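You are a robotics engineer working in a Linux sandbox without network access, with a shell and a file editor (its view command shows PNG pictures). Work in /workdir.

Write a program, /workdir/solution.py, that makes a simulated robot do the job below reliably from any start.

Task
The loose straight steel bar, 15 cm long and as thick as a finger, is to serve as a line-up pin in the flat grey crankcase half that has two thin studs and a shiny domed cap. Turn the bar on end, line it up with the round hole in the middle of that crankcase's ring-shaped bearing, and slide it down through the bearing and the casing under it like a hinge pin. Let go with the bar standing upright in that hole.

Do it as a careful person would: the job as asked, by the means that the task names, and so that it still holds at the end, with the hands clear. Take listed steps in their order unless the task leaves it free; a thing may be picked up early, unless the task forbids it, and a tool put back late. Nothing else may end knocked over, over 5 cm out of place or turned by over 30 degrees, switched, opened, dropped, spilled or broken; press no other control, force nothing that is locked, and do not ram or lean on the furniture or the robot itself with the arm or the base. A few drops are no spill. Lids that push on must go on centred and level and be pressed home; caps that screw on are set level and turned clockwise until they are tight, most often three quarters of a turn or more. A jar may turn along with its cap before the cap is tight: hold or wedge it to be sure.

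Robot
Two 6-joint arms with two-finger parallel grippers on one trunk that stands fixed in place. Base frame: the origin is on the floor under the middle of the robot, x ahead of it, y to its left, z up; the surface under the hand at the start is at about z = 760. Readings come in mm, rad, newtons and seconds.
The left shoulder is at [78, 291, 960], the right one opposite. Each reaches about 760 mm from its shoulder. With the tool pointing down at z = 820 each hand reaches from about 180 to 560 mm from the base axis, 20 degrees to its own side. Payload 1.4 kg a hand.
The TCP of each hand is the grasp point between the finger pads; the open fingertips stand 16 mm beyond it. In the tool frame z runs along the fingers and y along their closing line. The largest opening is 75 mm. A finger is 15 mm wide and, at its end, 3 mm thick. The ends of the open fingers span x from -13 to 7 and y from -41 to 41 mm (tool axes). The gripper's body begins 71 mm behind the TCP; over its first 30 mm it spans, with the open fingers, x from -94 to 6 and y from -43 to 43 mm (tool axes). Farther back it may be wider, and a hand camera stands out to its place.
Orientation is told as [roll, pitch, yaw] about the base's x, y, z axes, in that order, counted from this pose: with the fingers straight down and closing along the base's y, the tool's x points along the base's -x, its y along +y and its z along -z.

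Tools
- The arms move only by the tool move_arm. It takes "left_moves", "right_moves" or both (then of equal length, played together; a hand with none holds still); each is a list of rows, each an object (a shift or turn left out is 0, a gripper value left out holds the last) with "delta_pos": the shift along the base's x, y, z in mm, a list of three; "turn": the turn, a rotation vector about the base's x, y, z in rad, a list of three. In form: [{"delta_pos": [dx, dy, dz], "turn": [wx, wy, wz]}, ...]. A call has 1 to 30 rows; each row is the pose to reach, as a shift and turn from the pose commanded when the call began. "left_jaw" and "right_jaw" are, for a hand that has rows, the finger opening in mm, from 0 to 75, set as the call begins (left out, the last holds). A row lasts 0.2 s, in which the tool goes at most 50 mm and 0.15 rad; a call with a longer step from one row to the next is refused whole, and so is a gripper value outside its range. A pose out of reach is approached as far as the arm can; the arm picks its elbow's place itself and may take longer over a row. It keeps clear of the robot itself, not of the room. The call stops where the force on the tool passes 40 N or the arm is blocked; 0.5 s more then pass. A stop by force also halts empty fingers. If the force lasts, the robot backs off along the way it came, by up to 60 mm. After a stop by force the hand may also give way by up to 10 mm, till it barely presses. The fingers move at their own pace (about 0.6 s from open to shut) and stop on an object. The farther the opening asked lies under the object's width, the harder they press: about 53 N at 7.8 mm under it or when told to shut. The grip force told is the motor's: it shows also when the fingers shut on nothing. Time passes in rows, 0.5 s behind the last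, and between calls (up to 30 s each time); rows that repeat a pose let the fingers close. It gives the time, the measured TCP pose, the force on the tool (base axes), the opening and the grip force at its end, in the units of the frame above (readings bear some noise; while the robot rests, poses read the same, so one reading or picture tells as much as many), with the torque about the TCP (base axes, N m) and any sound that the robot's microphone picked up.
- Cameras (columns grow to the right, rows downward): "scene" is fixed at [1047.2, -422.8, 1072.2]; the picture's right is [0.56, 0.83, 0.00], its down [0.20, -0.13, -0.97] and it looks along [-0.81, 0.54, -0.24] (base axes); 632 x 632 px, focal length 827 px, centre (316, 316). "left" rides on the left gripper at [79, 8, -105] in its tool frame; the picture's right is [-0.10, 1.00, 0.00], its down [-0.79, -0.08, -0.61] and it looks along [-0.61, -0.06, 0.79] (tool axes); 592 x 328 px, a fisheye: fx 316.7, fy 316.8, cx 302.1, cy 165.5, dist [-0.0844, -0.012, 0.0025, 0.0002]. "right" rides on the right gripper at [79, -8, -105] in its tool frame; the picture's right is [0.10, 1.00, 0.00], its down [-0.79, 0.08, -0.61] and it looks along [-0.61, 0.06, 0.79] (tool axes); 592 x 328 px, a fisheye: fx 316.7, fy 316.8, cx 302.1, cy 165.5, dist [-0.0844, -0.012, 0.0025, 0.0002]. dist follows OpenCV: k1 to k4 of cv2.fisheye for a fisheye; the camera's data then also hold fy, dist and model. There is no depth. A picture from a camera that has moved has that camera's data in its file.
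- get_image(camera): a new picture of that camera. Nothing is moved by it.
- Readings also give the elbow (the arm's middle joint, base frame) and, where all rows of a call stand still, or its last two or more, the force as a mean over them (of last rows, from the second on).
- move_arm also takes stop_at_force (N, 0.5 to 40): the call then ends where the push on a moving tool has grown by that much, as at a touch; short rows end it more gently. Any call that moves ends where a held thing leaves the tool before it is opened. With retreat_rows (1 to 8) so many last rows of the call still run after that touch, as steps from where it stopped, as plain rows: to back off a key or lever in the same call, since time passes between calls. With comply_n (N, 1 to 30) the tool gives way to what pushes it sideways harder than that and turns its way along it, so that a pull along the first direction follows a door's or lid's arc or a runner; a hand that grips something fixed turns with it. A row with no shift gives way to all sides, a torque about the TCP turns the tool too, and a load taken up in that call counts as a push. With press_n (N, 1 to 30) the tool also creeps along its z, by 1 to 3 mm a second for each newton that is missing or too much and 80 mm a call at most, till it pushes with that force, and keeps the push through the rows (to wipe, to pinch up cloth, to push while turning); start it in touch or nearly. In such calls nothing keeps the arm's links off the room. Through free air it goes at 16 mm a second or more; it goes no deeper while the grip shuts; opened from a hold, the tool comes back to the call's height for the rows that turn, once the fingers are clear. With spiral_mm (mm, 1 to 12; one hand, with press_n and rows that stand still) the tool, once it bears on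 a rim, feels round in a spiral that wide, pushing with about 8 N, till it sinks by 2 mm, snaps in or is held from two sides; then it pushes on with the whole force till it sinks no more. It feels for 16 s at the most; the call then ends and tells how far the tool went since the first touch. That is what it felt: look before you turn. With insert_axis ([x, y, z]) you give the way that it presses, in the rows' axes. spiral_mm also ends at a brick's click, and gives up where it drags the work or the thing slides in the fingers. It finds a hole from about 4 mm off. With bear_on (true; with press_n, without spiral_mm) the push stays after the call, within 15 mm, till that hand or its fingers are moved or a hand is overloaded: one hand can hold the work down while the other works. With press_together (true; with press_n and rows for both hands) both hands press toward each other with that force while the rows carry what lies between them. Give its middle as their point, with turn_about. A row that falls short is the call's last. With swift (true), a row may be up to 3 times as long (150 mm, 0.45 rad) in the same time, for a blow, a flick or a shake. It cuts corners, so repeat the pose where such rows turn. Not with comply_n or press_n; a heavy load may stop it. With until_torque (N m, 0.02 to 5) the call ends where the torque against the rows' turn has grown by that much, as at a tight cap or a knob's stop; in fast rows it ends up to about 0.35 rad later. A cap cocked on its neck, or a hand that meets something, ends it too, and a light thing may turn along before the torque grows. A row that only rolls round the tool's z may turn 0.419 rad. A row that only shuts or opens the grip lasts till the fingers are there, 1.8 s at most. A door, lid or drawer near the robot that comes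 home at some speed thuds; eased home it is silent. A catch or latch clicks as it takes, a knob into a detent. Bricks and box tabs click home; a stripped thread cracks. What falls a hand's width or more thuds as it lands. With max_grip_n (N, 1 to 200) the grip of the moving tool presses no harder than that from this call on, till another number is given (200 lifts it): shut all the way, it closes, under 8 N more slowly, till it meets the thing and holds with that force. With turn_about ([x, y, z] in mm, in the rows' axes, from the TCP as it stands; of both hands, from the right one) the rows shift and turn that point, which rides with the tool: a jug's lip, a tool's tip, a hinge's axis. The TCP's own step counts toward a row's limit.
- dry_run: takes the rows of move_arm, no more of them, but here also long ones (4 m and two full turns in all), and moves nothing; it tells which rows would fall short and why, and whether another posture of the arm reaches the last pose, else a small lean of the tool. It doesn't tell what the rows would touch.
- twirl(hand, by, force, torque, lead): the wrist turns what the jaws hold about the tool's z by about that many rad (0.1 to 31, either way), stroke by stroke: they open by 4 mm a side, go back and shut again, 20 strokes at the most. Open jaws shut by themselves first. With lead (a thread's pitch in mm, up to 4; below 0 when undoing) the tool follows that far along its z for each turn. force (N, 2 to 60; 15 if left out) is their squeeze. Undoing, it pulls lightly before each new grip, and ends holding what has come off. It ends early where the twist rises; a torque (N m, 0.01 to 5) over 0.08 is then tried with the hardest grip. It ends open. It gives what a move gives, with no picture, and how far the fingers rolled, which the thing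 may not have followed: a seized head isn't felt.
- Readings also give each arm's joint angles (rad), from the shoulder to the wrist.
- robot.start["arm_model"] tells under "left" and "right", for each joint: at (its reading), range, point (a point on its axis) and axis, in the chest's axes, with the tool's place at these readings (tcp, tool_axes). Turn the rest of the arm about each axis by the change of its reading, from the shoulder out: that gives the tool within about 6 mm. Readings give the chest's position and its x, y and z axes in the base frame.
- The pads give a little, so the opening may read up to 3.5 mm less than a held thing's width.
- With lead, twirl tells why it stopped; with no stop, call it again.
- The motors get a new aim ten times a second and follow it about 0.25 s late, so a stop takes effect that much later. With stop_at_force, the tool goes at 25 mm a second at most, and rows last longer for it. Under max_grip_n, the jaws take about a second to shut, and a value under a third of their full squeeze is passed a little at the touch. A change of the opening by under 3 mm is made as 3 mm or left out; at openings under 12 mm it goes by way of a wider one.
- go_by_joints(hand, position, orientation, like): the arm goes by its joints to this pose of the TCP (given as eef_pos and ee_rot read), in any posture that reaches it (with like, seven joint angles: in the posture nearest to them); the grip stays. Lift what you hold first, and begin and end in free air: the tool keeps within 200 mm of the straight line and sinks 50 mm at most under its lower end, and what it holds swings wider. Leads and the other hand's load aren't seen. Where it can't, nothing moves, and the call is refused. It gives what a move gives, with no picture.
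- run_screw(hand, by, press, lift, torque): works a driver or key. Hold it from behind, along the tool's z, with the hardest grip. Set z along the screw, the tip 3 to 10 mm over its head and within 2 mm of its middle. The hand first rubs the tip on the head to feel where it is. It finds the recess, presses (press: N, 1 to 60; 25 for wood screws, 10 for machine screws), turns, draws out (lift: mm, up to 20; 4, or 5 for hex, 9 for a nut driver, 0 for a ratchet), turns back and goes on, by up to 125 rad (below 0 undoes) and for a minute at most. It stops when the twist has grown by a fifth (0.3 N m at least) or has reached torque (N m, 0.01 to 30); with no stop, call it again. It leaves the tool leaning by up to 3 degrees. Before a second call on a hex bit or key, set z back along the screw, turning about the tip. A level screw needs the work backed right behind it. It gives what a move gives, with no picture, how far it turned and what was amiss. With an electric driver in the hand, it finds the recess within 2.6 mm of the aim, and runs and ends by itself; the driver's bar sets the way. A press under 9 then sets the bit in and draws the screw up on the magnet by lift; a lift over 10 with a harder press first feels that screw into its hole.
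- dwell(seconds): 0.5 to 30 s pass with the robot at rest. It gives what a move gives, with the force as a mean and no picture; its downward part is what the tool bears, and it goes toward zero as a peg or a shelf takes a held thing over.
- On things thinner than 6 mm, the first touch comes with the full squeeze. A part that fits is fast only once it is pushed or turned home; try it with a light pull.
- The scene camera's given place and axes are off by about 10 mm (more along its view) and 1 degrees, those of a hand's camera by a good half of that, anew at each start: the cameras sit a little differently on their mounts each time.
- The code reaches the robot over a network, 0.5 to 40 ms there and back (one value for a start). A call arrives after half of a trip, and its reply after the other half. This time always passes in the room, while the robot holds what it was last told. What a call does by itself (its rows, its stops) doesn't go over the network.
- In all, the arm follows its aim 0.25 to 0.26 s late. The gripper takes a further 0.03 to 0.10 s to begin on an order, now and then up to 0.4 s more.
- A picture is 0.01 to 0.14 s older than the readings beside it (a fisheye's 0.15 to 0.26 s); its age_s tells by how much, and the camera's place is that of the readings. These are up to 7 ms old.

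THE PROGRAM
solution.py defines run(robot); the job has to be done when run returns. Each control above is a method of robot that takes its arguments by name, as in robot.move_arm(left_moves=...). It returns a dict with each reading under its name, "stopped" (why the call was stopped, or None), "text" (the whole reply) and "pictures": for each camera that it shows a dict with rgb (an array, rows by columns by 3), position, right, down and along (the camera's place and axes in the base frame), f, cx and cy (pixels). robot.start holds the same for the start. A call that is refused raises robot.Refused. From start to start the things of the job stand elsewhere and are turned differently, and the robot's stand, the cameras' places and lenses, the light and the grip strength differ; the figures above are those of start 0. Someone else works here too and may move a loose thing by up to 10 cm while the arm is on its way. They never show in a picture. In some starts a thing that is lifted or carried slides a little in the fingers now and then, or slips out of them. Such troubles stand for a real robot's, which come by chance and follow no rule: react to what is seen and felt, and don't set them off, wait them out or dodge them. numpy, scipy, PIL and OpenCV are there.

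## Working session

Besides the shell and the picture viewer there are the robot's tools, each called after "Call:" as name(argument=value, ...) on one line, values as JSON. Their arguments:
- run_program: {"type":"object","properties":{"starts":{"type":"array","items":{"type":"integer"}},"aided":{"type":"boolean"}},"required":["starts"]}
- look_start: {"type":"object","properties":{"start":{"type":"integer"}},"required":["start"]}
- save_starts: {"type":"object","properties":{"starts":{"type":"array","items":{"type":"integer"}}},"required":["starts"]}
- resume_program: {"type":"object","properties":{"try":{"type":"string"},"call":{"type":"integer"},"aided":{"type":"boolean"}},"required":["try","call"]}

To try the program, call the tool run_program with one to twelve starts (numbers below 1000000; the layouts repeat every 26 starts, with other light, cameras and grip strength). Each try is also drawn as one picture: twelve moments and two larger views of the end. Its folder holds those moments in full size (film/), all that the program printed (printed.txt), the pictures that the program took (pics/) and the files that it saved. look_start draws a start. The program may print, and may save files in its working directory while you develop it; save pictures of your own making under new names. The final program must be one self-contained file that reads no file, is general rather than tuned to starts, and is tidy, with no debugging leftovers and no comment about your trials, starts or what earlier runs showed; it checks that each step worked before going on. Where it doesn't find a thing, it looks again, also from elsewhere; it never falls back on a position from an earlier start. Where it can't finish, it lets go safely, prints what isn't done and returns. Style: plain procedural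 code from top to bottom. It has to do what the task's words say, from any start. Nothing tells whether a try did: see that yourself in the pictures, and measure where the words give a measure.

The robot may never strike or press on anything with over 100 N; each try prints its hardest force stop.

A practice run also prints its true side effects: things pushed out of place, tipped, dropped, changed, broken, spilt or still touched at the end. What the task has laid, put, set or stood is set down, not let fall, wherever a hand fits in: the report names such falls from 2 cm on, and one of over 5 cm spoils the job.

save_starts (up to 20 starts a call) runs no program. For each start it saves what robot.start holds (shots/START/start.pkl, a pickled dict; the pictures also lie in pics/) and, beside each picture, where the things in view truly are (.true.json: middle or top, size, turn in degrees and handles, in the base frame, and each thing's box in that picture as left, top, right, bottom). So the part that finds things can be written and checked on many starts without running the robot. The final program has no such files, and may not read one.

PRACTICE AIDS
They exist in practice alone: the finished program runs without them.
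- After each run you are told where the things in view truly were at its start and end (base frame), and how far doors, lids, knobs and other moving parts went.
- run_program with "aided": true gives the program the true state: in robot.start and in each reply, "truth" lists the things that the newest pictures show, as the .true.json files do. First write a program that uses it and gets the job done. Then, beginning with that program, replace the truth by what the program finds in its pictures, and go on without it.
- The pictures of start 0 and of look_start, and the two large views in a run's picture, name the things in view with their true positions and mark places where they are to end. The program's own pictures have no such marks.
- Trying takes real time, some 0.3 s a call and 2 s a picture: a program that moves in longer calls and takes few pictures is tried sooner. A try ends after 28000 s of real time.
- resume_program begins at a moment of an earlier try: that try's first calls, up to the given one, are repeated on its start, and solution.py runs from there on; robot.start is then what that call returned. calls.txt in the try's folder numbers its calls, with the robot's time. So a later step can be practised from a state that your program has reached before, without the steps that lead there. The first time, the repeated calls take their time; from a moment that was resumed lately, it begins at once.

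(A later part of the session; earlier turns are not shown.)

Call:
run_program(starts=[128,129,132,139,141,145,148,149,150,151,152,153], aided=true)

```text
start 128: the program ran to its end; ended at 155 s after 90 calls; force stops 0; side effects: none; picture: runs/022_start128/film.png
truly, at the start (base frame, mm): extension bar middle [311.0, 110.0, 769.0], turned -170.0 degrees; stator seat on the outer side of the flywheel side top [607.0, -7.0, 777.0], turned -90.0 degrees; domed hub cap middle [602.0, -112.0, 798.0], turned -90.0 degrees; flywheel side crankcase middle [580.0, -50.0, 789.0], turned -90.0 degrees; steel strap middle [677.0, -119.0, 819.0], turned -45.0 degrees
truly, at the end (base frame, mm): extension bar middle [607.0, -6.0, 835.0], turned 153.0 degrees; stator seat on the outer side of the flywheel side top [607.0, -7.0, 777.0], turned -90.0 degrees; gear cluster middle [630.0, 250.0, 805.0], turned -90.0 degrees; domed hub cap middle [602.0, -112.0, 798.0], turned -90.0 degrees; spark plug middle [350.0, 750.0, 810.0], turned -70.0 degrees; cylinder head middle [350.0, 750.0, 782.0], turned -70.0 degrees
truly, parts that move: selector wheel turns from -36 (shut) to 36 (open) degrees: 0 at the start, 0 to 0 on the way, 0 at the end; lever roller turns from 0 (shut) to 360 (open) degrees: 0.1 at the start, 0.1 to 0.1 on the way, 0.1 at the end; roller lever turns from 0 (shut) to 18 (open) degrees: 0.1 at the start, 0.1 to 0.1 on the way, 0.1 at the end
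Laying the bar so that it can be taken by its thin end.
Over the bore: 14.6 mm off its middle, leaning 6.0 degrees.
Over the bore: 0.4 mm off its middle, leaning 0.2 degrees.
Let go: 1.9 mm off the bore's middle, leaning 1.5 degrees.
Done: the bar stands upright in the bore.
cpu 14 t 155.0 pics 16

start 129: the program ran to its end; ended at 223 s after 142 calls; force stops 0; side effects: none; picture: runs/022_start129/film.png
truly, at the start (base frame, mm): extension bar middle [540.0, 147.0, 769.0], turned 14.0 degrees; stator seat on the outer side of the flywheel side top [657.0, -57.0, 777.0], turned -90.0 degrees; spark plug middle [400.0, 700.0, 810.0], turned -70.0 degrees; cylinder head middle [400.0, 700.0, 782.0], turned -70.0 degrees; domed hub cap middle [652.0, -162.0, 798.0], turned -90.0 degrees; flywheel side crankcase middle [630.0, -100.0, 789.0], turned -90.0 degrees; steel strap middle [727.0, -169.0, 819.0], turned -45.0 degrees
truly, at the end (base frame, mm): extension bar middle [661.0, -53.0, 835.0], turned 63.0 degrees; cylinder head middle [400.0, 700.0, 782.0], turned -70.0 degrees; domed hub cap middle [652.0, -162.0, 798.0], turned -90.0 degrees; gear cluster middle [680.0, 200.0, 805.0], turned -90.0 degrees
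truly, parts that move: roller lever turns from 0 (shut) to 18 (open) degrees: 0.1 at the start, 0.1 to 0.1 on the way, 0.1 at the end; selector wheel turns from -36 (shut) to 36 (open) degrees: 0 at the start, 0 to 0 on the way, 0 at the end; lever roller turns from 0 (shut) to 360 (open) degrees: 0.1 at the start, 0.1 to 0.1 on the way, 0.1 at the end
! 30 43.5 stopped in row 6 (left hand): the held thing left the tool;  
The bar has slipped out; looking for it again.
Laying the bar so that it can be taken by its thin end.
! 54 81.3 stopped in row 20 (left hand): the held thing left the tool; 
Laying the bar so that it can be taken by its thin end.
Over the bore: 14.0 mm off its middle, leaning 1.2 degrees.
Over the bore: 2.5 mm off its middle, leaning 0.1 degrees.
Let go: 2.0 mm off the bore's middle, leaning 0.0 degrees.
Done: the bar stands upright in the bore.
cpu 21 t 222.6 pics 24

start 132: the program ran to its end; ended at 218 s after 132 calls; force stops 0; side effects: none; picture: runs/022_start132/film.png
truly, at the start (base frame, mm): extension bar middle [461.0, 104.0, 769.0], turned -37.0 degrees; stator seat on the outer side of the flywheel side top [607.0, -107.0, 777.0], turned -90.0 degrees; domed hub cap middle [602.0, -212.0, 798.0], turned -90.0 degrees; gear cluster middle [630.0, 150.0, 805.0], turned -90.0 degrees; flywheel side crankcase middle [580.0, -150.0, 789.0], turned -90.0 degrees; steel strap middle [677.0, -219.0, 819.0], turned -45.0 degrees
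truly, at the end (base frame, mm): extension bar middle [610.0, -109.0, 835.0], turned -32.0 degrees; spark plug middle [350.0, 650.0, 810.0], turned -70.0 degrees; cylinder head middle [350.0, 650.0, 782.0], turned -70.0 degrees; domed hub cap middle [602.0, -212.0, 798.0], turned -90.0 degrees; gear cluster middle [630.0, 150.0, 805.0], turned -90.0 degrees; steel strap middle [677.0, -219.0, 819.0], turned -45.0 degrees; flywheel side crankcase middle [580.0, -150.0, 789.0], turned -90.0 degrees
truly, parts that move: roller lever turns from 0 (shut) to 18 (open) degrees: 0.1 at the start, 0.1 to 0.1 on the way, 0.1 at the end; selector wheel turns from -36 (shut) to 36 (open) degrees: 0 at the start, 0 to 0 on the way, 0 at the end
Laying the bar so that it can be taken by its thin end.
! 27 48.0 stopped in row 6 (left hand): the held thing left the tool;  
Laying the bar so that it can be taken by its thin end.
! 78 122.2 stopped in row 6 (left hand): the held thing left the tool;  
The bar has slipped out; looking for it again.
Over the bore: 5.5 mm off its middle, leaning 2.3 degrees.
Let go: 2.0 mm off the bore's middle, leaning 0.0 degrees.
Done: the bar stands upright in the bore.
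cpu 22 t 217.6 pics 21

start 139: the program ran to its end; ended at 161 s after 92 calls; force stops 0; side effects: none; picture: runs/022_start139/film.png
truly, at the start (base frame, mm): extension bar middle [315.0, 61.0, 769.0], turned -142.0 degrees; stator seat on the outer side of the flywheel side top [607.0, -107.0, 777.0], turned -90.0 degrees; domed hub cap middle [602.0, -212.0, 798.0], turned -90.0 degrees; flywheel side crankcase middle [580.0, -150.0, 789.0], turned -90.0 degrees; gear cluster middle [630.0, 150.0, 805.0], turned -90.0 degrees; steel strap middle [677.0, -219.0, 819.0], turned -45.0 degrees
truly, at the end (base frame, mm): extension bar middle [608.0, -107.0, 835.0], turned 145.0 degrees; stator seat on the outer side of the flywheel side top [607.0, -107.0, 777.0], turned -90.0 degrees; spark plug middle [350.0, 650.0, 810.0], turned -70.0 degrees; cylinder head middle [350.0, 650.0, 782.0], turned -70.0 degrees; domed hub cap middle [602.0, -212.0, 798.0], turned -90.0 degrees; gear cluster middle [630.0, 150.0, 805.0], turned -90.0 degrees; steel strap middle [677.0, -219.0, 819.0], turned -45.0 degrees; flywheel side crankcase middle [580.0, -150.0, 789.0], turned -90.0 degrees
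truly, parts that move: selector wheel turns from -36 (shut) to 36 (open) degrees: 0 at the start, 0 to 0 on the way, 0 at the end; lever roller turns from 0 (shut) to 360 (open) degrees: 0.1 at the start, 0.1 to 0.1 on the way, 0.1 at the end; roller lever turns from 0 (shut) to 18 (open) degrees: 0.1 at the start, 0.1 to 0.1 on the way, 0.1 at the end
Laying the bar so that it can be taken by its thin end.
Over the bore: 5.9 mm off its middle, leaning 1.3 degrees.
Let go: 1.0 mm off the bore's middle, leaning 1.5 degrees.
Done: the bar stands upright in the bore.
cpu 13 t 161.2 pics 15

start 141: the program ran to its end; ended at 183 s after 104 calls; force stops 0; side effects: none; picture: runs/022_start141/film.png
truly, at the start (base frame, mm): extension bar middle [405.0, 46.0, 769.0], turned -156.0 degrees; stator seat on the outer side of the flywheel side top [707.0, -107.0, 777.0], turned -90.0 degrees; spark plug middle [450.0, 650.0, 810.0], turned -70.0 degrees; cylinder head middle [450.0, 650.0, 782.0], turned -70.0 degrees; domed hub cap middle [702.0, -212.0, 798.0], turned -90.0 degrees
truly, at the end (base frame, mm): extension bar middle [707.0, -106.0, 835.0], turned -173.0 degrees
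truly, parts that move: roller lever turns from 0 (shut) to 18 (open) degrees: 0.1 at the start, 0.1 to 0.1 on the way, 0.1 at the end; selector wheel turns from -36 (shut) to 36 (open) degrees: 0 at the start, 0 to 0 on the way, 0 at the end; lever roller turns from 0 (shut) to 360 (open) degrees: 0.1 at the start, 0.1 to 0.1 on the way, 0.1 at the end
Laying the bar so that it can be taken by its thin end.
! 52 83.4 stopped in row 6 (right hand): the held thing left the tool; 
The bar has slipped out; looking for it again.
Over the bore: 12.1 mm off its middle, leaning 3.0 degrees.
Over the bore: 3.3 mm off its middle, leaning 0.3 degrees.
Let go: 2.5 mm off the bore's middle, leaning 1.7 degrees.
Done: the bar stands upright in the bore.
cpu 16 t 183.2 pics 19

start 145: the program ran to its end; ended at 167 s after 93 calls; force stops 0; side effects: none; picture: runs/022_start145/film.png
truly, at the start (base frame, mm): extension bar middle [417.0, 72.0, 769.0], turned -166.0 degrees; stator seat on the outer side of the flywheel side top [707.0, -107.0, 777.0], turned -90.0 degrees; spark plug middle [450.0, 650.0, 810.0], turned -70.0 degrees; cylinder head middle [450.0, 650.0, 782.0], turned -70.0 degrees; domed hub cap middle [702.0, -212.0, 798.0], turned -90.0 degrees
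truly, at the end (base frame, mm): extension bar middle [709.0, -108.0, 835.0], turned -156.0 degrees; stator seat on the outer side of the flywheel side top [707.0, -107.0, 777.0], turned -90.0 degrees; cylinder head middle [450.0, 650.0, 782.0], turned -70.0 degrees
truly, parts that move: selector wheel turns from -36 (shut) to 36 (open) degrees: 0 at the start, 0 to 0 on the way, 0 at the end; roller lever turns from 0 (shut) to 18 (open) degrees: 0.1 at the start, 0.1 to 0.1 on the way, 0.1 at the end
Laying the bar so that it can be taken by its thin end.
Over the bore: 1.8 mm off its middle, leaning 3.2 degrees.
Over the bore: 1.2 mm off its middle, leaning 0.3 degrees.
Let go: 3.9 mm off the bore's middle, leaning 1.9 degrees.
Done: the bar stands upright in the bore.
cpu 13 t 167.0 pics 15

start 148: the program ran to its end; ended at 128 s after 67 calls; force stops 0; side effects: none; picture: runs/022_start148/film.png
truly, at the start (base frame, mm): extension bar middle [428.0, 59.0, 769.0], turned 134.0 degrees; stator seat on the outer side of the flywheel side top [707.0, -107.0, 777.0], turned -90.0 degrees; gear cluster middle [730.0, 150.0, 805.0], turned -90.0 degrees
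truly, at the end (base frame, mm): extension bar middle [709.0, -106.0, 835.0], turned -160.0 degrees; stator seat on the outer side of the flywheel side top [707.0, -107.0, 777.0], turned -90.0 degrees
truly, parts that move: lever roller turns from 0 (shut) to 360 (open) degrees: 0.1 at the start, 0.1 to 0.1 on the way, 0.1 at the end; selector wheel turns from -36 (shut) to 36 (open) degrees: 0 at the start, 0 to 0 on the way, 0 at the end; roller lever turns from 0 (shut) to 18 (open) degrees: 0.1 at the start, 0.1 to 0.1 on the way, 0.1 at the end
Over the bore: 21.1 mm off its middle, leaning 2.4 degrees.
Over the bore: 2.1 mm off its middle, leaning 0.1 degrees.
Let go: 3.0 mm off the bore's middle, leaning 1.3 degrees.
Done: the bar stands upright in the bore.
cpu 10 t 128.0 pics 13

start 149: the program ran to its end; ended at 113 s after 59 calls; force stops 0; side effects: none; picture: runs/022_start149/film.png
truly, at the start (base frame, mm): extension bar middle [305.0, 31.0, 769.0], turned 13.0 degrees; stator seat on the outer side of the flywheel side top [607.0, -107.0, 777.0], turned -90.0 degrees; domed hub cap middle [602.0, -212.0, 798.0], turned -90.0 degrees; flywheel side crankcase middle [580.0, -150.0, 789.0], turned -90.0 degrees; steel strap middle [677.0, -219.0, 819.0], turned -45.0 degrees; gear cluster middle [630.0, 150.0, 805.0], turned -90.0 degrees
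truly, at the end (base frame, mm): extension bar middle [605.0, -108.0, 835.0], turned 144.0 degrees; stator seat on the outer side of the flywheel side top [607.0, -107.0, 777.0], turned -90.0 degrees; domed hub cap middle [602.0, -212.0, 798.0], turned -90.0 degrees; gear cluster middle [630.0, 150.0, 805.0], turned -90.0 degrees; steel strap middle [677.0, -219.0, 819.0], turned -45.0 degrees; flywheel side crankcase middle [580.0, -150.0, 789.0], turned -90.0 degrees
truly, parts that move: selector wheel turns from -36 (shut) to 36 (open) degrees: 0 at the start, 0 to 0 on the way, 0 at the end; roller lever turns from 0 (shut) to 18 (open) degrees: 0.1 at the start, 0.1 to 0.1 on the way, 0.1 at the end
Over the bore: 10.0 mm off its middle, leaning 3.0 degrees.
Over the bore: 1.3 mm off its middle, leaning 0.2 degrees.
Let go: 3.0 mm off the bore's middle, leaning 0.6 degrees.
Done: the bar stands upright in the bore.
cpu 11 t 113.4 pics 12

start 150: the program ran to its end; ended at 103 s after 56 calls; force stops 0; side effects: none; picture: runs/022_start150/film.png
truly, at the start (base frame, mm): extension bar middle [276.0, 89.0, 769.0], turned -98.0 degrees; stator seat on the outer side of the flywheel side top [607.0, -57.0, 777.0], turned -90.0 degrees; gear cluster middle [630.0, 200.0, 805.0], turned -90.0 degrees; domed hub cap middle [602.0, -162.0, 798.0], turned -90.0 degrees; flywheel side crankcase middle [580.0, -100.0, 789.0], turned -90.0 degrees; steel strap middle [677.0, -169.0, 819.0], turned -45.0 degrees
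truly, at the end (base frame, mm): extension bar middle [609.0, -56.0, 835.0], turned 138.0 degrees; stator seat on the outer side of the flywheel side top [607.0, -57.0, 777.0], turned -90.0 degrees; domed hub cap middle [602.0, -162.0, 798.0], turned -90.0 degrees; gear cluster middle [630.0, 200.0, 805.0], turned -90.0 degrees; steel strap middle [677.0, -169.0, 819.0], turned -45.0 degrees
truly, parts that move: selector wheel turns from -36 (shut) to 36 (open) degrees: 0 at the start, 0 to 0 on the way, 0 at the end; roller lever turns from 0 (shut) to 18 (open) degrees: 0.1 at the start, 0.1 to 0.1 on the way, 0.1 at the end
Over the bore: 27.6 mm off its middle, leaning 4.8 degrees.
Over the bore: 3.5 mm off its middle, leaning 0.5 degrees.
Let go: 3.3 mm off the bore's middle, leaning 0.0 degrees.
Done: the bar stands upright in the bore.
cpu 11 t 103.4 pics 13

start 151: the program ran to its end; ended at 159 s after 99 calls; force stops 0; side effects: none; picture: runs/022_start151/film.png
truly, at the start (base frame, mm): extension bar middle [516.0, 152.0, 769.0], turned -168.0 degrees; stator seat on the outer side of the flywheel side top [657.0, -57.0, 777.0], turned -90.0 degrees; gear cluster middle [680.0, 200.0, 805.0], turned -90.0 degrees
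truly, at the end (base frame, mm): extension bar middle [658.0, -56.0, 835.0], turned 167.0 degrees; stator seat on the outer side of the flywheel side top [657.0, -57.0, 777.0], turned -90.0 degrees; domed hub cap middle [652.0, -162.0, 798.0], turned -90.0 degrees; gear cluster middle [680.0, 200.0, 805.0], turned -90.0 degrees
truly, parts that move: roller lever turns from 0 (shut) to 18 (open) degrees: 0.1 at the start, 0.1 to 0.1 on the way, 0.1 at the end; selector wheel turns from -36 (shut) to 36 (open) degrees: 0 at the start, 0 to 0 on the way, 0 at the end
Laying the bar so that it can be taken by its thin end.
Over the bore: 12.9 mm off its middle, leaning 4.3 degrees.
Over the bore: 1.3 mm off its middle, leaning 0.6 degrees.
Let go: 2.0 mm off the bore's middle, leaning 0.6 degrees.
Done: the bar stands upright in the bore.
cpu 14 t 158.7 pics 18

start 152: the program ran to its end; ended at 111 s after 62 calls; force stops 0; side effects: none; picture: runs/022_start152/film.png
truly, at the start (base frame, mm): extension bar middle [370.0, -50.0, 769.0], turned 106.0 degrees; stator seat on the outer side of the flywheel side top [607.0, -57.0, 777.0], turned -90.0 degrees; domed hub cap middle [602.0, -162.0, 798.0], turned -90.0 degrees; flywheel side crankcase middle [580.0, -100.0, 789.0], turned -90.0 degrees; steel strap middle [677.0, -169.0, 819.0], turned -45.0 degrees; gear cluster middle [630.0, 200.0, 805.0], turned -90.0 degrees
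truly, at the end (base frame, mm): extension bar middle [609.0, -57.0, 835.0], turned -148.0 degrees; stator seat on the outer side of the flywheel side top [607.0, -57.0, 777.0], turned -90.0 degrees; domed hub cap middle [602.0, -162.0, 798.0], turned -90.0 degrees; gear cluster middle [630.0, 200.0, 805.0], turned -90.0 degrees; steel strap middle [677.0, -169.0, 819.0], turned -45.0 degrees
truly, parts that move: selector wheel turns from -36 (shut) to 36 (open) degrees: 0 at the start, 0 to 0 on the way, 0 at the end; roller lever turns from 0 (shut) to 18 (open) degrees: 0.1 at the start, 0.1 to 0.1 on the way, 0.1 at the end; lever roller turns from 0 (shut) to 360 (open) degrees: 0.1 at the start, 0.1 to 0.1 on the way, 0.1 at the end
Over the bore: 12.4 mm off its middle, leaning 4.2 degrees.
Over the bore: 2.4 mm off its middle, leaning 0.3 degrees.
Let go: 3.0 mm off the bore's middle, leaning 0.0 degrees.
Done: the bar stands upright in the bore.
cpu 11 t 110.6 pics 12

start 153: the program ran to its end; ended at 160 s after 94 calls; force stops 0; side effects: none; picture: runs/022_start153/film.png
truly, at the start (base frame, mm): extension bar middle [577.0, 166.0, 769.0], turned 24.0 degrees
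truly, at the end (base frame, mm): extension bar middle [710.0, -6.0, 835.0], turned 68.0 degrees; stator seat on the outer side of the flywheel side top [707.0, -7.0, 777.0], turned -90.0 degrees
truly, parts that move: roller lever turns from 0 (shut) to 18 (open) degrees: 0.1 at the start, 0.1 to 0.1 on the way, 0.1 at the end; selector wheel turns from -36 (shut) to 36 (open) degrees: 0 at the start, 0 to 0 on the way, 0 at the end
Laying the bar so that it can be taken by its thin end.
Over the bore: 10.4 mm off its middle, leaning 5.4 degrees.
Over the bore: 2.3 mm off its middle, leaning 1.3 degrees.
Let go: 3.0 mm off the bore's middle, leaning 1.4 degrees.
Done: the bar stands upright in the bore.
cpu 13 t 159.6 pics 16
```

```bash
cd /workdir/dev && cat build.sh final.sh && cat inj_back.py && wc -l p*.py
```

```text
cd /workdir/dev
cat p1_head.py p2_geom.py p2b_see.py p2c_bar.py p2e_held.py p3_motion.py p2d_view.py p4_find.py p5_task.py > all.py
cat all.py tail.py > ../solution.py
python3 -c "import ast;ast.parse(open('/workdir/solution.py').read())"
cd /workdir/dev
sh build.sh
grep -v "^ *if DEBUG:" all.py > ../solution.py
python3 - <<'P'
import ast,re
s=open('/workdir/solution.py').read(); t=ast.parse(s)
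names=[n.name for n in t.body if isinstance(n,ast.FunctionDef)]+[x.id for n in t.body if isinstance(n,ast.Assign) for x in ast.walk(n.targets[0]) if isinstance(x,ast.Name)]
print('unused',[n for n in names if len(re.findall(r'\b'+n+r'\b',s))<2])
print('leftover',re.findall(r'DEBUG|note\(|dump\(|P\.get|truth|open\(',s))
print('long',[(i+1,len(l)) for i,l in enumerate(s.split('\n')) if len(l)>120], len(s.split('\n')),'lines')
P

_line_up = line_up; _done = []
def line_up(rig, watch, case, hand, held):
    r = _line_up(rig, watch, case, hand, held)
    if not _done:
        _done.append(1); note('INJECT back'); return None
    return r
   79 p1_head.py
   93 p2_geom.py
  164 p2b_see.py
  107 p2c_bar.py
   55 p2d_view.py
   76 p2e_held.py
  135 p3_motion.py
   25 p4_aided.py
  145 p4_find.py
  373 p5_task.py
 1252 total
```

```bash
cd /workdir/dev && cat p5_task.py
```

```text
# ---------------------------------------------------------------- planning the grips

def pick_pose(bar, grip):
    """The pose that takes the lying bar `station` mm from its head, tipped about the bar by `tip`."""
    axis = level(bar[0] - bar[1])
    point = (bar[0] - grip.station * axis) * [1, 1, 0] + BAR_AXIS * UP
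    return grip_pose(point, grip.facing * axis, turn(axis * grip.tip) @ UP, grip.slant)


def held_ends(grip):
    """Where a grip is meant to leave the bar's ends, in tool axes."""
    bar = lying_bar(BAR_AXIS * UP, 0.0)
    p, R = pick_pose(bar, grip)
    return (bar - p) @ R


def backward(hand, case):
    return level(ARM_BASE[hand] - case.bore)


def pin_pose(hand, case, slant, height):
    """The pose that holds the bar upright over the bore, its head `height` over the bench."""
    return grip_pose(case.bore + (BAR_GRIP + height) * UP, -UP, backward(hand, case), slant)


def stand_off(hand, case, slant):
    """The pose at which the bar is turned on end: as far short of the bore as the arm can fold."""
    p, R = pin_pose(hand, case, slant, 2 * SKIM)
    places = p + np.outer(range(210, 150, -10), backward(hand, case))
    return places[np.argmax(np.minimum(slack(hand, places, R), 0))], R


def plan_watch_of(rig, hand, case):
    """The other hand's two views while this hand sets the bar into the bore."""
    p, R = pin_pose(hand, case, np.radians(17), 0)
    busy = [(p + up * UP + out * backward(hand, case), R) for up in (0, 50, CARRY) for out in (0, 100, 200)]
    return plan_watch(rig, OTHER[hand], case, busy)


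def obstacles(case, points):
    """The crankcase, its studs and the crowded bench from its bore on: how far off the points are, and their tops."""
    return [(case_distance(case, points), CASE_TOP), (stud_distance(case, points), STUD_TOP),
            (case.bore[0] - points[:, 0], BENCH + 95)]


def clearance(case, points):
    """The least distance of points from the obstacles."""
    return min(np.maximum(distance, points[:, 2] - top).min() for distance, top in obstacles(case, points))


def headroom(case, grip, p, R):
    """How high the hand and its bar are over the bench, or over a slope that rises to each obstacle."""
    balls = np.vstack([HAND_BALLS, np.c_[np.linspace(*held_ends(grip), 6), np.full(6, 20)]])
    middles, radii = riding(p, R, balls[:, :3]), balls[:, 3]
    slopes = [top - np.maximum(distance - radii - 15, 0) for distance, top in obstacles(case, middles)]
    return np.min(middles[:, 2] - radii - np.maximum(np.max(slopes, 0), BENCH))


def pick_slack(case, bar, grip):
    """How far a grip on the lying bar is from the arm's limits and from obstacles, in the measure of `slack`."""
    p, R = pick_pose(bar, grip)
    outline = [[x, side * (grip.opening / 2 + y), z] for side in (-1, 0, 1) for x, y, z in FINGER_OUTLINE]
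    reach = slack(grip.hand, p + np.outer([0, HOVER], UP), np.array([R, R])).min()
    return reach, clearance(case, riding(p, R, np.array(outline))) / 100


def misses_with(rig, grip, bar):
    """How often a grip's hand has failed on the bar as it lies now; failures with other grips count half."""
    return sum(1 if (grip.facing, grip.station) == (old.facing, old.station) else 0.5
               for old, ends in rig.misses if old.hand == grip.hand and np.abs(bar - ends).max() < 35)


def pin_options(rig, case):
    """The hands and slants with which the bar can be set into the bore, each with its slack."""
    options = []
    for hand in HANDS:
        if plan_watch_of(rig, hand, case):
            for slant in np.radians([20, 14]):
                room = min(slack(hand, *pin_pose(hand, case, slant, height)) for height in (0, CARRY))
                if room > 0.08:
                    options.append((hand, slant, room))
    return options


def plan_pin_grip(rig, case, options, bar, tips=(0, -0.12, 0.12)):
    """The best grip on the lying bar that also serves to set it into the bore."""
    grips = []
    for (hand, slant, room), tip in product(options, tips):
        grip = SimpleNamespace(hand=hand, station=BAR_GRIP, facing=1, slant=slant, tip=tip, opening=OPENING)
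        reach, clear = pick_slack(case, bar, grip)
        awkward = 0.4 * abs(tip) + 0.3 * abs(slant - np.radians(20)) + 0.25 * misses_with(rig, grip, bar)
        grip.merit = min(room, reach, clear - 0.1, 0.25) + 0.1 * np.clip(reach - 0.25, 0, 0.35) - awkward
        grips.append(grip)
    return max(grips, key=lambda grip: grip.merit)


def plan_relay(rig, case, options, bar):
    """A grip near the bar's balance point, and a spot well in from the edge where it can be taken for the bore."""
    grips = []
    choices = product(HANDS, (1, -1), (BAR_BALANCE, 45, 95), (0, -0.2, 0.2, -0.4), (0, -0.2, 0.2), (OPENING, 36))
    for hand, facing, station, slant, tip, opening in choices:
        grip = SimpleNamespace(hand=hand, station=station, facing=facing, slant=slant, tip=tip, opening=opening)
        reach, clear = pick_slack(case, bar, grip)
        awkward = 0.15 * abs(slant) + 0.3 * abs(tip) + abs(station - BAR_BALANCE) / 400 + (OPENING - opening) / 200
        roomy = min(reach, 0.15) + 0.1 * min(reach, 0.6) + 1.5 * min(clear, 0.2)
        grip.merit = roomy - awkward - 0.1 * misses_with(rig, grip, bar)
        if reach > 0:
            grips.append(grip)
    spots = []
    for before, y, angle in product(range(150, 320, 40), range(-100, 261, 40), np.radians(range(0, 360, 20))):
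        spot = lying_bar([case.bore[0] - before, y, BAR_AXIS], angle)
        if spot[:, 0].min() > case.bore[0] - 340 and clearance(case, np.linspace(*spot, 5)) > 45:
            merit = plan_pin_grip(rig, case, options, spot, tips=(0,)).merit
            if merit > 0.08:
                way = np.linalg.norm(spot.mean(0) - bar.mean(0))
                spots.append((merit - way / 2000 - max(before - 230, 0) / 700, spot))
    spots.sort(key=lambda spot: -spot[0])
    grips.sort(key=lambda grip: -grip.merit)
    best = (-np.inf, None, None)
    for (merit, spot), grip in product(spots, grips[:40]):
        if merit + grip.merit > best[0] and min(pick_slack(case, spot, grip)) > 0.04:
            best = (merit + grip.merit, grip, spot)
    return best[1:]


# ---------------------------------------------------------------- the steps of the job

def hover(rig, case, grip, bar):
    """Bring the open hand over the bar, looking at it anew. Gives its ends, or None if it isn't there or in reach."""
    hand = grip.hand
    p, R = pick_pose(bar, grip)
    park(rig, OTHER[hand])
    rise(rig, hand, SAFE_HEIGHT)
    if not travel(rig, hand, p + 120 * UP, R, jaw=OPENING):
        return None
    for _ in range(4):
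        over = p + HOVER * UP
        if not (travel(rig, hand, over, R) and steer(rig, hand, TCP, over, tolerance=4, tries=1)):
            return None
        bar, sure = track_bar(rig, hand, bar)
        if bar is None:
            return None
        reach, clear = pick_slack(case, bar, grip)
        if reach < -0.06 or clear < min(grip.merit, 0.1) - 0.25:
            return None
        (p, R), (p_read, R_read) = pick_pose(bar, grip), pose(rig, hand)
        if sure and np.linalg.norm((p - p_read)[:2]) < 14 and np.linalg.norm(turn_between(R_read, R)) < 0.12:
            return bar
    return None


def take(rig, grip, bar):
    """Set the fingertips on the bench round the bar, shut them and lift it. Tell whether they shut on it."""
    hand = grip.hand
    p, R = pick_pose(bar, grip)
    if grip.opening < OPENING:
        set_jaw(rig, hand, grip.opening)
    rest = lower(rig, hand, TCP, p, 13) if steer(rig, hand, TCP, p + 30 * UP, R, tries=3) else None
    if rest is not None and rest < 16 and shift(rig, hand, -5 * UP, rest=0):
        set_jaw(rig, hand, 0)
    if holds_bar(rig, hand):
        shift(rig, hand, 50 * UP, step=12)
        return True
    set_jaw(rig, hand, grip.opening)
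    shift(rig, hand, 50 * UP)
    return False


def carry(rig, case, grip, p, R):
    """Bring the hand over a place with the bar kept low, so that it can't fall far. Tell whether both got there."""
    poses = []
    for _, place, axes in sweep(grip.hand, rig.aim[grip.hand], (p, R), 0.75):
        for _ in range(2):
            place, tipped = reachable(grip.hand, place + (SKIM - headroom(case, grip, place, axes)) * UP, axes)
        poses.append((place, tipped))
    return holds_bar(rig, grip.hand) and pass_through(rig, grip.hand, poses) and holds_bar(rig, grip.hand)


def lay_down(rig, case, grip, spot):
    """Lay the held bar on the bench with its ends at that spot, and let go."""
    hand = grip.hand
    p, R = pick_pose(spot, grip)
    carry(rig, case, grip, p, R)
    if holds_bar(rig, hand):
        lower(rig, hand, TCP, pose(rig, hand)[0] * [1, 1, 0] + p[2] * UP, 13)
    set_jaw(rig, hand, 40)
    shift(rig, hand, 60 * UP)


def line_up(rig, watch, case, hand, held):
    """Hold the bar upright just over the bore. Gives its ends in tool axes as last measured, or None."""
    for _ in range(6):
        p, R = pose(rig, hand)
        ends = measure_bar(rig, watch, case, riding(p, R, held), (BENCH, p[2] - 32))
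        if not holds_bar(rig, hand):
            return None
        if ends is None:
            shift(rig, hand, np.clip(BENCH + BAR_GRIP + CARRY + 15 - p[2], 0, 20) * UP)
            continue
        p, R = pose(rig, hand)
        held = (ends - p) @ R
        if p[2] - ends[0, 2] < 90:
            print("The bar has slid too far in the fingers.")
            return None
        off, tilt = np.linalg.norm((ends[0] - case.bore)[:2]), lean(ends[1] - ends[0])
        print(f"Over the bore: {off:.1f} mm off its middle, leaning {np.degrees(tilt):.1f} degrees.")
        steered = steer(rig, hand, held[0], case.bore + POISE * UP, upright(ends) @ R)
        if steered and off < 7 and tilt < 0.06 and ends[0, 2] < BENCH + POISE + 15:
            return held
    return None


def upright(ends):
    """The turn that sets a bar upright."""
    return turn(np.cross(unit(ends[1] - ends[0]), UP))


def slide_in(rig, watch, case, hand, held):
    """Line the bar up and slide it down the bore to the bench. Gives its ends in tool axes, or None."""
    for _ in range(3):
        held = line_up(rig, watch, case, hand, held)
        if held is None:
            return None
        rest = lower(rig, hand, held[0], case.bore, 9)
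        if DEBUG: note('rest', rest, np.degrees(lean(pose(rig, hand)[1] @ (held[1] - held[0]))))
        if not holds_bar(rig, hand):
            return None
        if rest is not None and rest < 12:
            return held
        print("The bar didn't reach the bottom of the bore; lifting it again.")
        steer(rig, hand, held[0], case.bore + CARRY * UP, tolerance=5, tries=2)
    return None


def take_again(rig, case, hand, R, held, ends):
    """Pinch the bar that leans in the bore loosely, draw it upright, grip it and lift it out.

    The hand comes turned as it was when it held the bar. Gives the bar's ends in tool axes, or None.
    """
    axis, station = unit(held[1] - held[0]), BAR_GRIP + 8
    R = upright(held @ R.T) @ R
    pinch = held[0] - axis * (held[0] @ axis) - 8 * UP
    goal = ends[0] + station * unit(ends[1] - ends[0])
    back = backward(hand, case)
    if not (travel(rig, hand, goal - R @ pinch + 90 * back + 30 * UP, R, jaw=OPENING)
            and steer(rig, hand, pinch, goal + 35 * back, tries=2)):
        return None
    steer(rig, hand, pinch, goal, tries=2)
    set_jaw(rig, hand, 0, max_grip_n=8)
    for part in (0.5, 1.0):
        steer(rig, hand, pinch, goal + part * (case.bore + station * UP - goal), tries=2)
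    set_jaw(rig, hand, 0, max_grip_n=200)
    if not holds_bar(rig, hand):
        return None
    steer(rig, hand, pinch, case.bore + (station + CARRY - 10) * UP, tolerance=5, tries=2)
    return pinch + np.outer([-station, BAR_LENGTH - station], axis)


def withdraw(rig, case, hand):
    """Open the hand and take it back from the bore, to its own side."""
    set_jaw(rig, hand, OPENING)
    shift(rig, hand, 80 * backward(hand, case) + 35 * UP, step=15)
    park(rig, hand)


def set_in_bore(rig, case, grip):
    """Turn the held bar on end, line it up, slide it down the bore and let go.

    Gives "upright", "leaning" or "unseen" for a bar that was left in the bore, else None.
    """
    hand, held = grip.hand, held_ends(grip)
    p, R = pin_pose(hand, case, grip.slant, CARRY + 5)
    standing = case.bore + np.outer([0, BAR_LENGTH], UP)
    views = plan_watch_of(rig, hand, case)
    if views is None or not carry(rig, case, grip, *stand_off(hand, case, grip.slant)):
        return None
    watch = start_watch(rig, OTHER[hand], case, views)
    if watch is None or not (rise(rig, hand, p[2]) and holds_bar(rig, hand) and travel(rig, hand, p, R, pace=0.75)):
        return None
    for attempt in range(3):
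        measured = slide_in(rig, watch, case, hand, held)
        if measured is None and holds_bar(rig, hand):
            return None
        held = held if measured is None else measured
        withdraw(rig, case, hand)
        ends = measure_bar(rig, watch, case, standing, (CASE_TOP, np.inf))
        if ends is None:
            ends = measure_bar(rig, watch, case, standing, (CASE_TOP, np.inf))
        if DEBUG: note('final', None if ends is None else ends - case.bore)
        if ends is None:
            return None if measured is None else "unseen"
        off, tilt = np.linalg.norm((ends[0] - case.bore)[:2]), lean(ends[1] - ends[0])
        print(f"Let go: {off:.1f} mm off the bore's middle, leaning {np.degrees(tilt):.1f} degrees.")
        if off < 13 and tilt < 0.09 and ends[0, 2] < BENCH + 25:
            return "upright"
        held = take_again(rig, case, hand, R, held, ends) if attempt < 2 else None
        if held is None:
            withdraw(rig, case, hand)
            return "leaning"


def put_back(rig, case, grip, bar):
    """Bring a bar that is still held back to where it lay."""
    hand = grip.hand
    p, R = pin_pose(hand, case, grip.slant, CARRY + 5)
    park(rig, OTHER[hand])
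    if np.linalg.norm((pose(rig, hand)[0] - p)[:2]) < 150:
        rise(rig, hand, p[2])
        travel(rig, hand, np.r_[stand_off(hand, case, grip.slant)[0][:2], p[2]], R, pace=0.75)
    lay_down(rig, case, grip, bar)


def start_rig(robot):
    """The program's record of the robot: last readings, commanded poses, cameras in tool axes and failed grips."""
    rig = SimpleNamespace(robot=robot, now=robot.start, aim={}, lens={}, misses=[])
    for hand in HANDS:
        p, R = rig.aim[hand] = read_pose(robot.start, hand)
        rig.lens[hand] = moved(read_camera(robot.start["pictures"][hand]), turn_between(R, np.eye(3)), -p, p)
    return rig


def stand_bar(rig):
    """Do the job, starting over where a step fails. Gives what there is to say of the outcome."""
    case, hint = None, np.array([400.0, 100.0, BAR_AXIS])
    for _ in range(14):
        if case is None:
            case = find_case(rig)
            if case is None:
                return "Not done: the crankcase wasn't found."
            options = pin_options(rig, case)
            if not options:
                return "Not done: the crankcase's bore is out of reach."
        bar = find_bar(rig, case, hint)
        if bar is None:
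            return "Not done: the bar wasn't found on the bench."
        hint = bar.mean(0)
        grip, spot = plan_pin_grip(rig, case, options, bar), None
        if grip.merit < 0.03:
            grip, spot = plan_relay(rig, case, options, bar)
        if DEBUG: note(grip, spot)
        if grip is None:
            return "Not done: the bar lies out of reach."
        seen = hover(rig, case, grip, bar)
        if seen is None or not take(rig, grip, seen):
            print("The bar couldn't be picked up there; looking for it again.")
            rig.misses.append((grip, bar))
        elif not holds_bar(rig, grip.hand):
            print("The bar has slipped out; looking for it again.")
        elif spot is not None:
            print("Laying the bar so that it can be taken by its thin end.")
            lay_down(rig, case, grip, spot)
            hint = pose(rig, grip.hand)[0] * [1, 1, 0] + BAR_AXIS * UP
        else:
            outcome = set_in_bore(rig, case, grip)
            if outcome is not None:
                return OUTCOMES[outcome]
            if holds_bar(rig, grip.hand):
                print("The bar couldn't be set into the bore; putting it back to begin again.")
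                put_back(rig, case, grip, seen)
                case = None
            else:
                print("The bar has slipped out; looking for it again.")
    return "Not done: the bar couldn't be brought into the bore."


def run(robot):
    rig = start_rig(robot)
    outcome = stand_bar(rig)
    for hand in HANDS:
        park(rig, hand)
    print(outcome)
```

```bash
cd /workdir/dev && sh build.sh && cat inj_back.py >> ../solution.py && tail -30 ../solution.py && cat lg.sh
```

```text
        s.r = robot; s.start = robot.start; s.Refused = robot.Refused; s.n = 0; s.calls = 0; s.last = robot.start; s.truth = None
    def move_arm(s, **kw):
        r = s.last = s.r.move_arm(**kw); s.calls += 1
        for h in HANDS:
            if h + '_moves' in kw:
                m = kw[h + '_moves']
                odd = [l[:200] for l in r['text'].split('\n') if 'sound' in l or 'short' in l or 'heard' in l]
                note(f"  | {s.calls} {r['t']:.1f} {h[0]} {len(m)} d{np.round(m[-1]['delta_pos'],1).tolist()} {np.degrees(np.linalg.norm(m[-1]['turn'])):.1f} p{r[h+'_eef_pos']} F{r[h+'_ft_force']} w{r[h+'_width']} {r[h+'_gripper_force']}", r['stopped'] or '', odd or '')
                if odd or r['stopped']: _print('!', s.calls, r['t'], (r['stopped'] or '')[:60], str(odd or '')[:150])
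        return r
    def get_image(s, camera):
        r = s.r.get_image(camera=camera); s.n += 1; s.calls += 1; s.truth = r.get('truth')
        f = _sys._getframe(); chain = []
        while f: chain.append(f.f_code.co_name); f = f.f_back
        _pickle.dump({'reply': r, 'last': {k: v for k, v in s.last.items() if k != 'pictures'}, 'cam': camera, 'chain': chain}, open(f'shot_{s.n:02d}_{camera}.pkl', 'wb'))
        t = [t for t in r.get('truth') or [] if t['name'].startswith('ext')]
        note(f'  # shot {s.n} {camera} {chain[2:5]}', [(x['centre'], x['yaw'], x['tilt'], x['foot_top_z']) for x in t])
        return r
    def __getattr__(s, k): return getattr(s.r, k)
def run(robot):
    t = _time.process_time(); _spy[:] = [_Spy(robot)]
    _run(_spy[0])
    _print('cpu', round(_time.process_time() - t), 't', _spy[0].last['t'], 'pics', _spy[0].n)

_line_up = line_up; _done = []
def line_up(rig, watch, case, hand, held):
    r = _line_up(rig, watch, case, hand, held)
    if not _done:
        _done.append(1); note('INJECT back'); return None
    return r
sed -e 's/np.float64//g; s/np.float32//g; s/array//g; s/namespace//g' /workdir/runs/$1/log.txt | cut -c1-${2:-200}
```

Call:
run_program(starts=[160,163,170,175], aided=true)

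```text
start 160: the program ran to its end; ended at 266 s after 151 calls; force stops 0; side effects: none; picture: runs/023_start160/film.png
truly, at the start (base frame, mm): extension bar middle [287.0, 124.0, 769.0], turned 128.0 degrees; stator seat on the outer side of the flywheel side top [607.0, -57.0, 777.0], turned -90.0 degrees; gear cluster middle [630.0, 200.0, 805.0], turned -90.0 degrees; domed hub cap middle [602.0, -162.0, 798.0], turned -90.0 degrees; flywheel side crankcase middle [580.0, -100.0, 789.0], turned -90.0 degrees
truly, at the end (base frame, mm): extension bar middle [611.0, -54.0, 835.0], turned 61.0 degrees; stator seat on the outer side of the flywheel side top [607.0, -57.0, 777.0], turned -90.0 degrees; domed hub cap middle [602.0, -162.0, 798.0], turned -90.0 degrees; gear cluster middle [630.0, 200.0, 805.0], turned -90.0 degrees; steel strap middle [677.0, -169.0, 819.0], turned -45.0 degrees
truly, parts that move: selector wheel turns from -36 (shut) to 36 (open) degrees: 0 at the start, 0 to 0 on the way, 0 at the end; roller lever turns from 0 (shut) to 18 (open) degrees: 0.1 at the start, 0.1 to 0.1 on the way, 0.1 at the end
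Laying the bar so that it can be taken by its thin end.
Over the bore: 18.0 mm off its middle, leaning 1.3 degrees.
Over the bore: 2.2 mm off its middle, leaning 0.3 degrees.
The bar couldn't be set into the bore; putting it back to begin again.
Over the bore: 11.7 mm off its middle, leaning 2.3 degrees.
Over the bore: 0.6 mm off its middle, leaning 0.7 degrees.
Let go: 1.9 mm off the bore's middle, leaning 1.3 degrees.
Done: the bar stands upright in the bore.
cpu 22 t 266.4 pics 25

start 163: the program ran to its end; ended at 241 s after 124 calls; force stops 0; side effects: none; picture: runs/023_start163/film.png
truly, at the start (base frame, mm): extension bar middle [396.0, 58.0, 769.0], turned 126.0 degrees; stator seat on the outer side of the flywheel side top [657.0, -57.0, 777.0], turned -90.0 degrees; domed hub cap middle [652.0, -162.0, 798.0], turned -90.0 degrees; gear cluster middle [680.0, 200.0, 805.0], turned -90.0 degrees; flywheel side crankcase middle [630.0, -100.0, 789.0], turned -90.0 degrees; steel strap middle [727.0, -169.0, 819.0], turned -45.0 degrees
truly, at the end (base frame, mm): extension bar middle [659.0, -57.0, 835.0], turned -167.0 degrees; stator seat on the outer side of the flywheel side top [657.0, -57.0, 777.0], turned -90.0 degrees; domed hub cap middle [652.0, -162.0, 798.0], turned -90.0 degrees; gear cluster middle [680.0, 200.0, 805.0], turned -90.0 degrees
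truly, parts that move: selector wheel turns from -36 (shut) to 36 (open) degrees: 0 at the start, 0 to 0 on the way, 0 at the end; lever roller turns from 0 (shut) to 360 (open) degrees: 0.1 at the start, 0.1 to 0.1 on the way, 0.1 at the end; roller lever turns from 0 (shut) to 18 (open) degrees: 0.1 at the start, 0.1 to 0.1 on the way, 0.1 at the end
Over the bore: 16.1 mm off its middle, leaning 1.5 degrees.
Over the bore: 1.5 mm off its middle, leaning 1.6 degrees.
The bar couldn't be set into the bore; putting it back to begin again.
Over the bore: 6.5 mm off its middle, leaning 1.3 degrees.
Over the bore: 2.2 mm off its middle, leaning 0.4 degrees.
Let go: 3.4 mm off the bore's middle, leaning 1.3 degrees.
Done: the bar stands upright in the bore.
cpu 18 t 240.5 pics 24

start 170: the program ran to its end; ended at 215 s after 123 calls; force stops 0; side effects: none; picture: runs/023_start170/film.png
truly, at the start (base frame, mm): extension bar middle [327.0, 249.0, 769.0], turned 40.0 degrees; stator seat on the outer side of the flywheel side top [607.0, -7.0, 777.0], turned -90.0 degrees; gear cluster middle [630.0, 250.0, 805.0], turned -90.0 degrees; domed hub cap middle [602.0, -112.0, 798.0], turned -90.0 degrees; flywheel side crankcase middle [580.0, -50.0, 789.0], turned -90.0 degrees; steel strap middle [677.0, -119.0, 819.0], turned -45.0 degrees
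truly, at the end (base frame, mm): extension bar middle [609.0, -9.0, 835.0], turned 156.0 degrees; stator seat on the outer side of the flywheel side top [607.0, -7.0, 777.0], turned -90.0 degrees; gear cluster middle [630.0, 250.0, 805.0], turned -90.0 degrees; domed hub cap middle [602.0, -112.0, 798.0], turned -90.0 degrees; spark plug middle [350.0, 750.0, 810.0], turned -70.0 degrees; cylinder head middle [350.0, 750.0, 782.0], turned -70.0 degrees
truly, parts that move: selector wheel turns from -36 (shut) to 36 (open) degrees: 0 at the start, 0 to 0 on the way, 0 at the end; lever roller turns from 0 (shut) to 360 (open) degrees: 0.1 at the start, 0.1 to 0.1 on the way, 0.1 at the end; roller lever turns from 0 (shut) to 18 (open) degrees: 0.1 at the start, 0.1 to 0.1 on the way, 0.1 at the end
Over the bore: 30.5 mm off its middle, leaning 8.1 degrees.
Over the bore: 2.4 mm off its middle, leaning 0.6 degrees.
The bar couldn't be set into the bore; putting it back to begin again.
Over the bore: 33.4 mm off its middle, leaning 7.9 degrees.
Over the bore: 3.5 mm off its middle, leaning 1.1 degrees.
Let go: 6.0 mm off the bore's middle, leaning 2.8 degrees.
Done: the bar stands upright in the bore.
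cpu 19 t 215.4 pics 23

start 175: the program ran to its end; ended at 225 s after 121 calls; force stops 0; side effects: none; picture: runs/023_start175/film.png
truly, at the start (base frame, mm): extension bar middle [305.0, 31.0, 769.0], turned 13.0 degrees; stator seat on the outer side of the flywheel side top [607.0, -107.0, 777.0], turned -90.0 degrees; domed hub cap middle [602.0, -212.0, 798.0], turned -90.0 degrees; flywheel side crankcase middle [580.0, -150.0, 789.0], turned -90.0 degrees; gear cluster middle [630.0, 150.0, 805.0], turned -90.0 degrees; steel strap middle [677.0, -219.0, 819.0], turned -45.0 degrees
truly, at the end (base frame, mm): extension bar middle [605.0, -107.0, 835.0], turned 136.0 degrees; spark plug middle [350.0, 650.0, 810.0], turned -70.0 degrees; cylinder head middle [350.0, 650.0, 782.0], turned -70.0 degrees; domed hub cap middle [602.0, -212.0, 798.0], turned -90.0 degrees; gear cluster middle [630.0, 150.0, 805.0], turned -90.0 degrees; steel strap middle [677.0, -219.0, 819.0], turned -45.0 degrees; flywheel side crankcase middle [580.0, -150.0, 789.0], turned -90.0 degrees
truly, parts that move: selector wheel turns from -36 (shut) to 36 (open) degrees: 0 at the start, 0 to 0 on the way, 0 at the end; roller lever turns from 0 (shut) to 18 (open) degrees: 0.1 at the start, 0.1 to 0.1 on the way, 0.1 at the end
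Over the bore: 16.8 mm off its middle, leaning 4.2 degrees.
Over the bore: 3.0 mm off its middle, leaning 1.3 degrees.
The bar couldn't be set into the bore; putting it back to begin again.
Over the bore: 13.5 mm off its middle, leaning 3.1 degrees.
Over the bore: 2.7 mm off its middle, leaning 0.1 degrees.
Let go: 2.6 mm off the bore's middle, leaning 0.0 degrees.
Done: the bar stands upright in the bore.
cpu 19 t 224.8 pics 23
```

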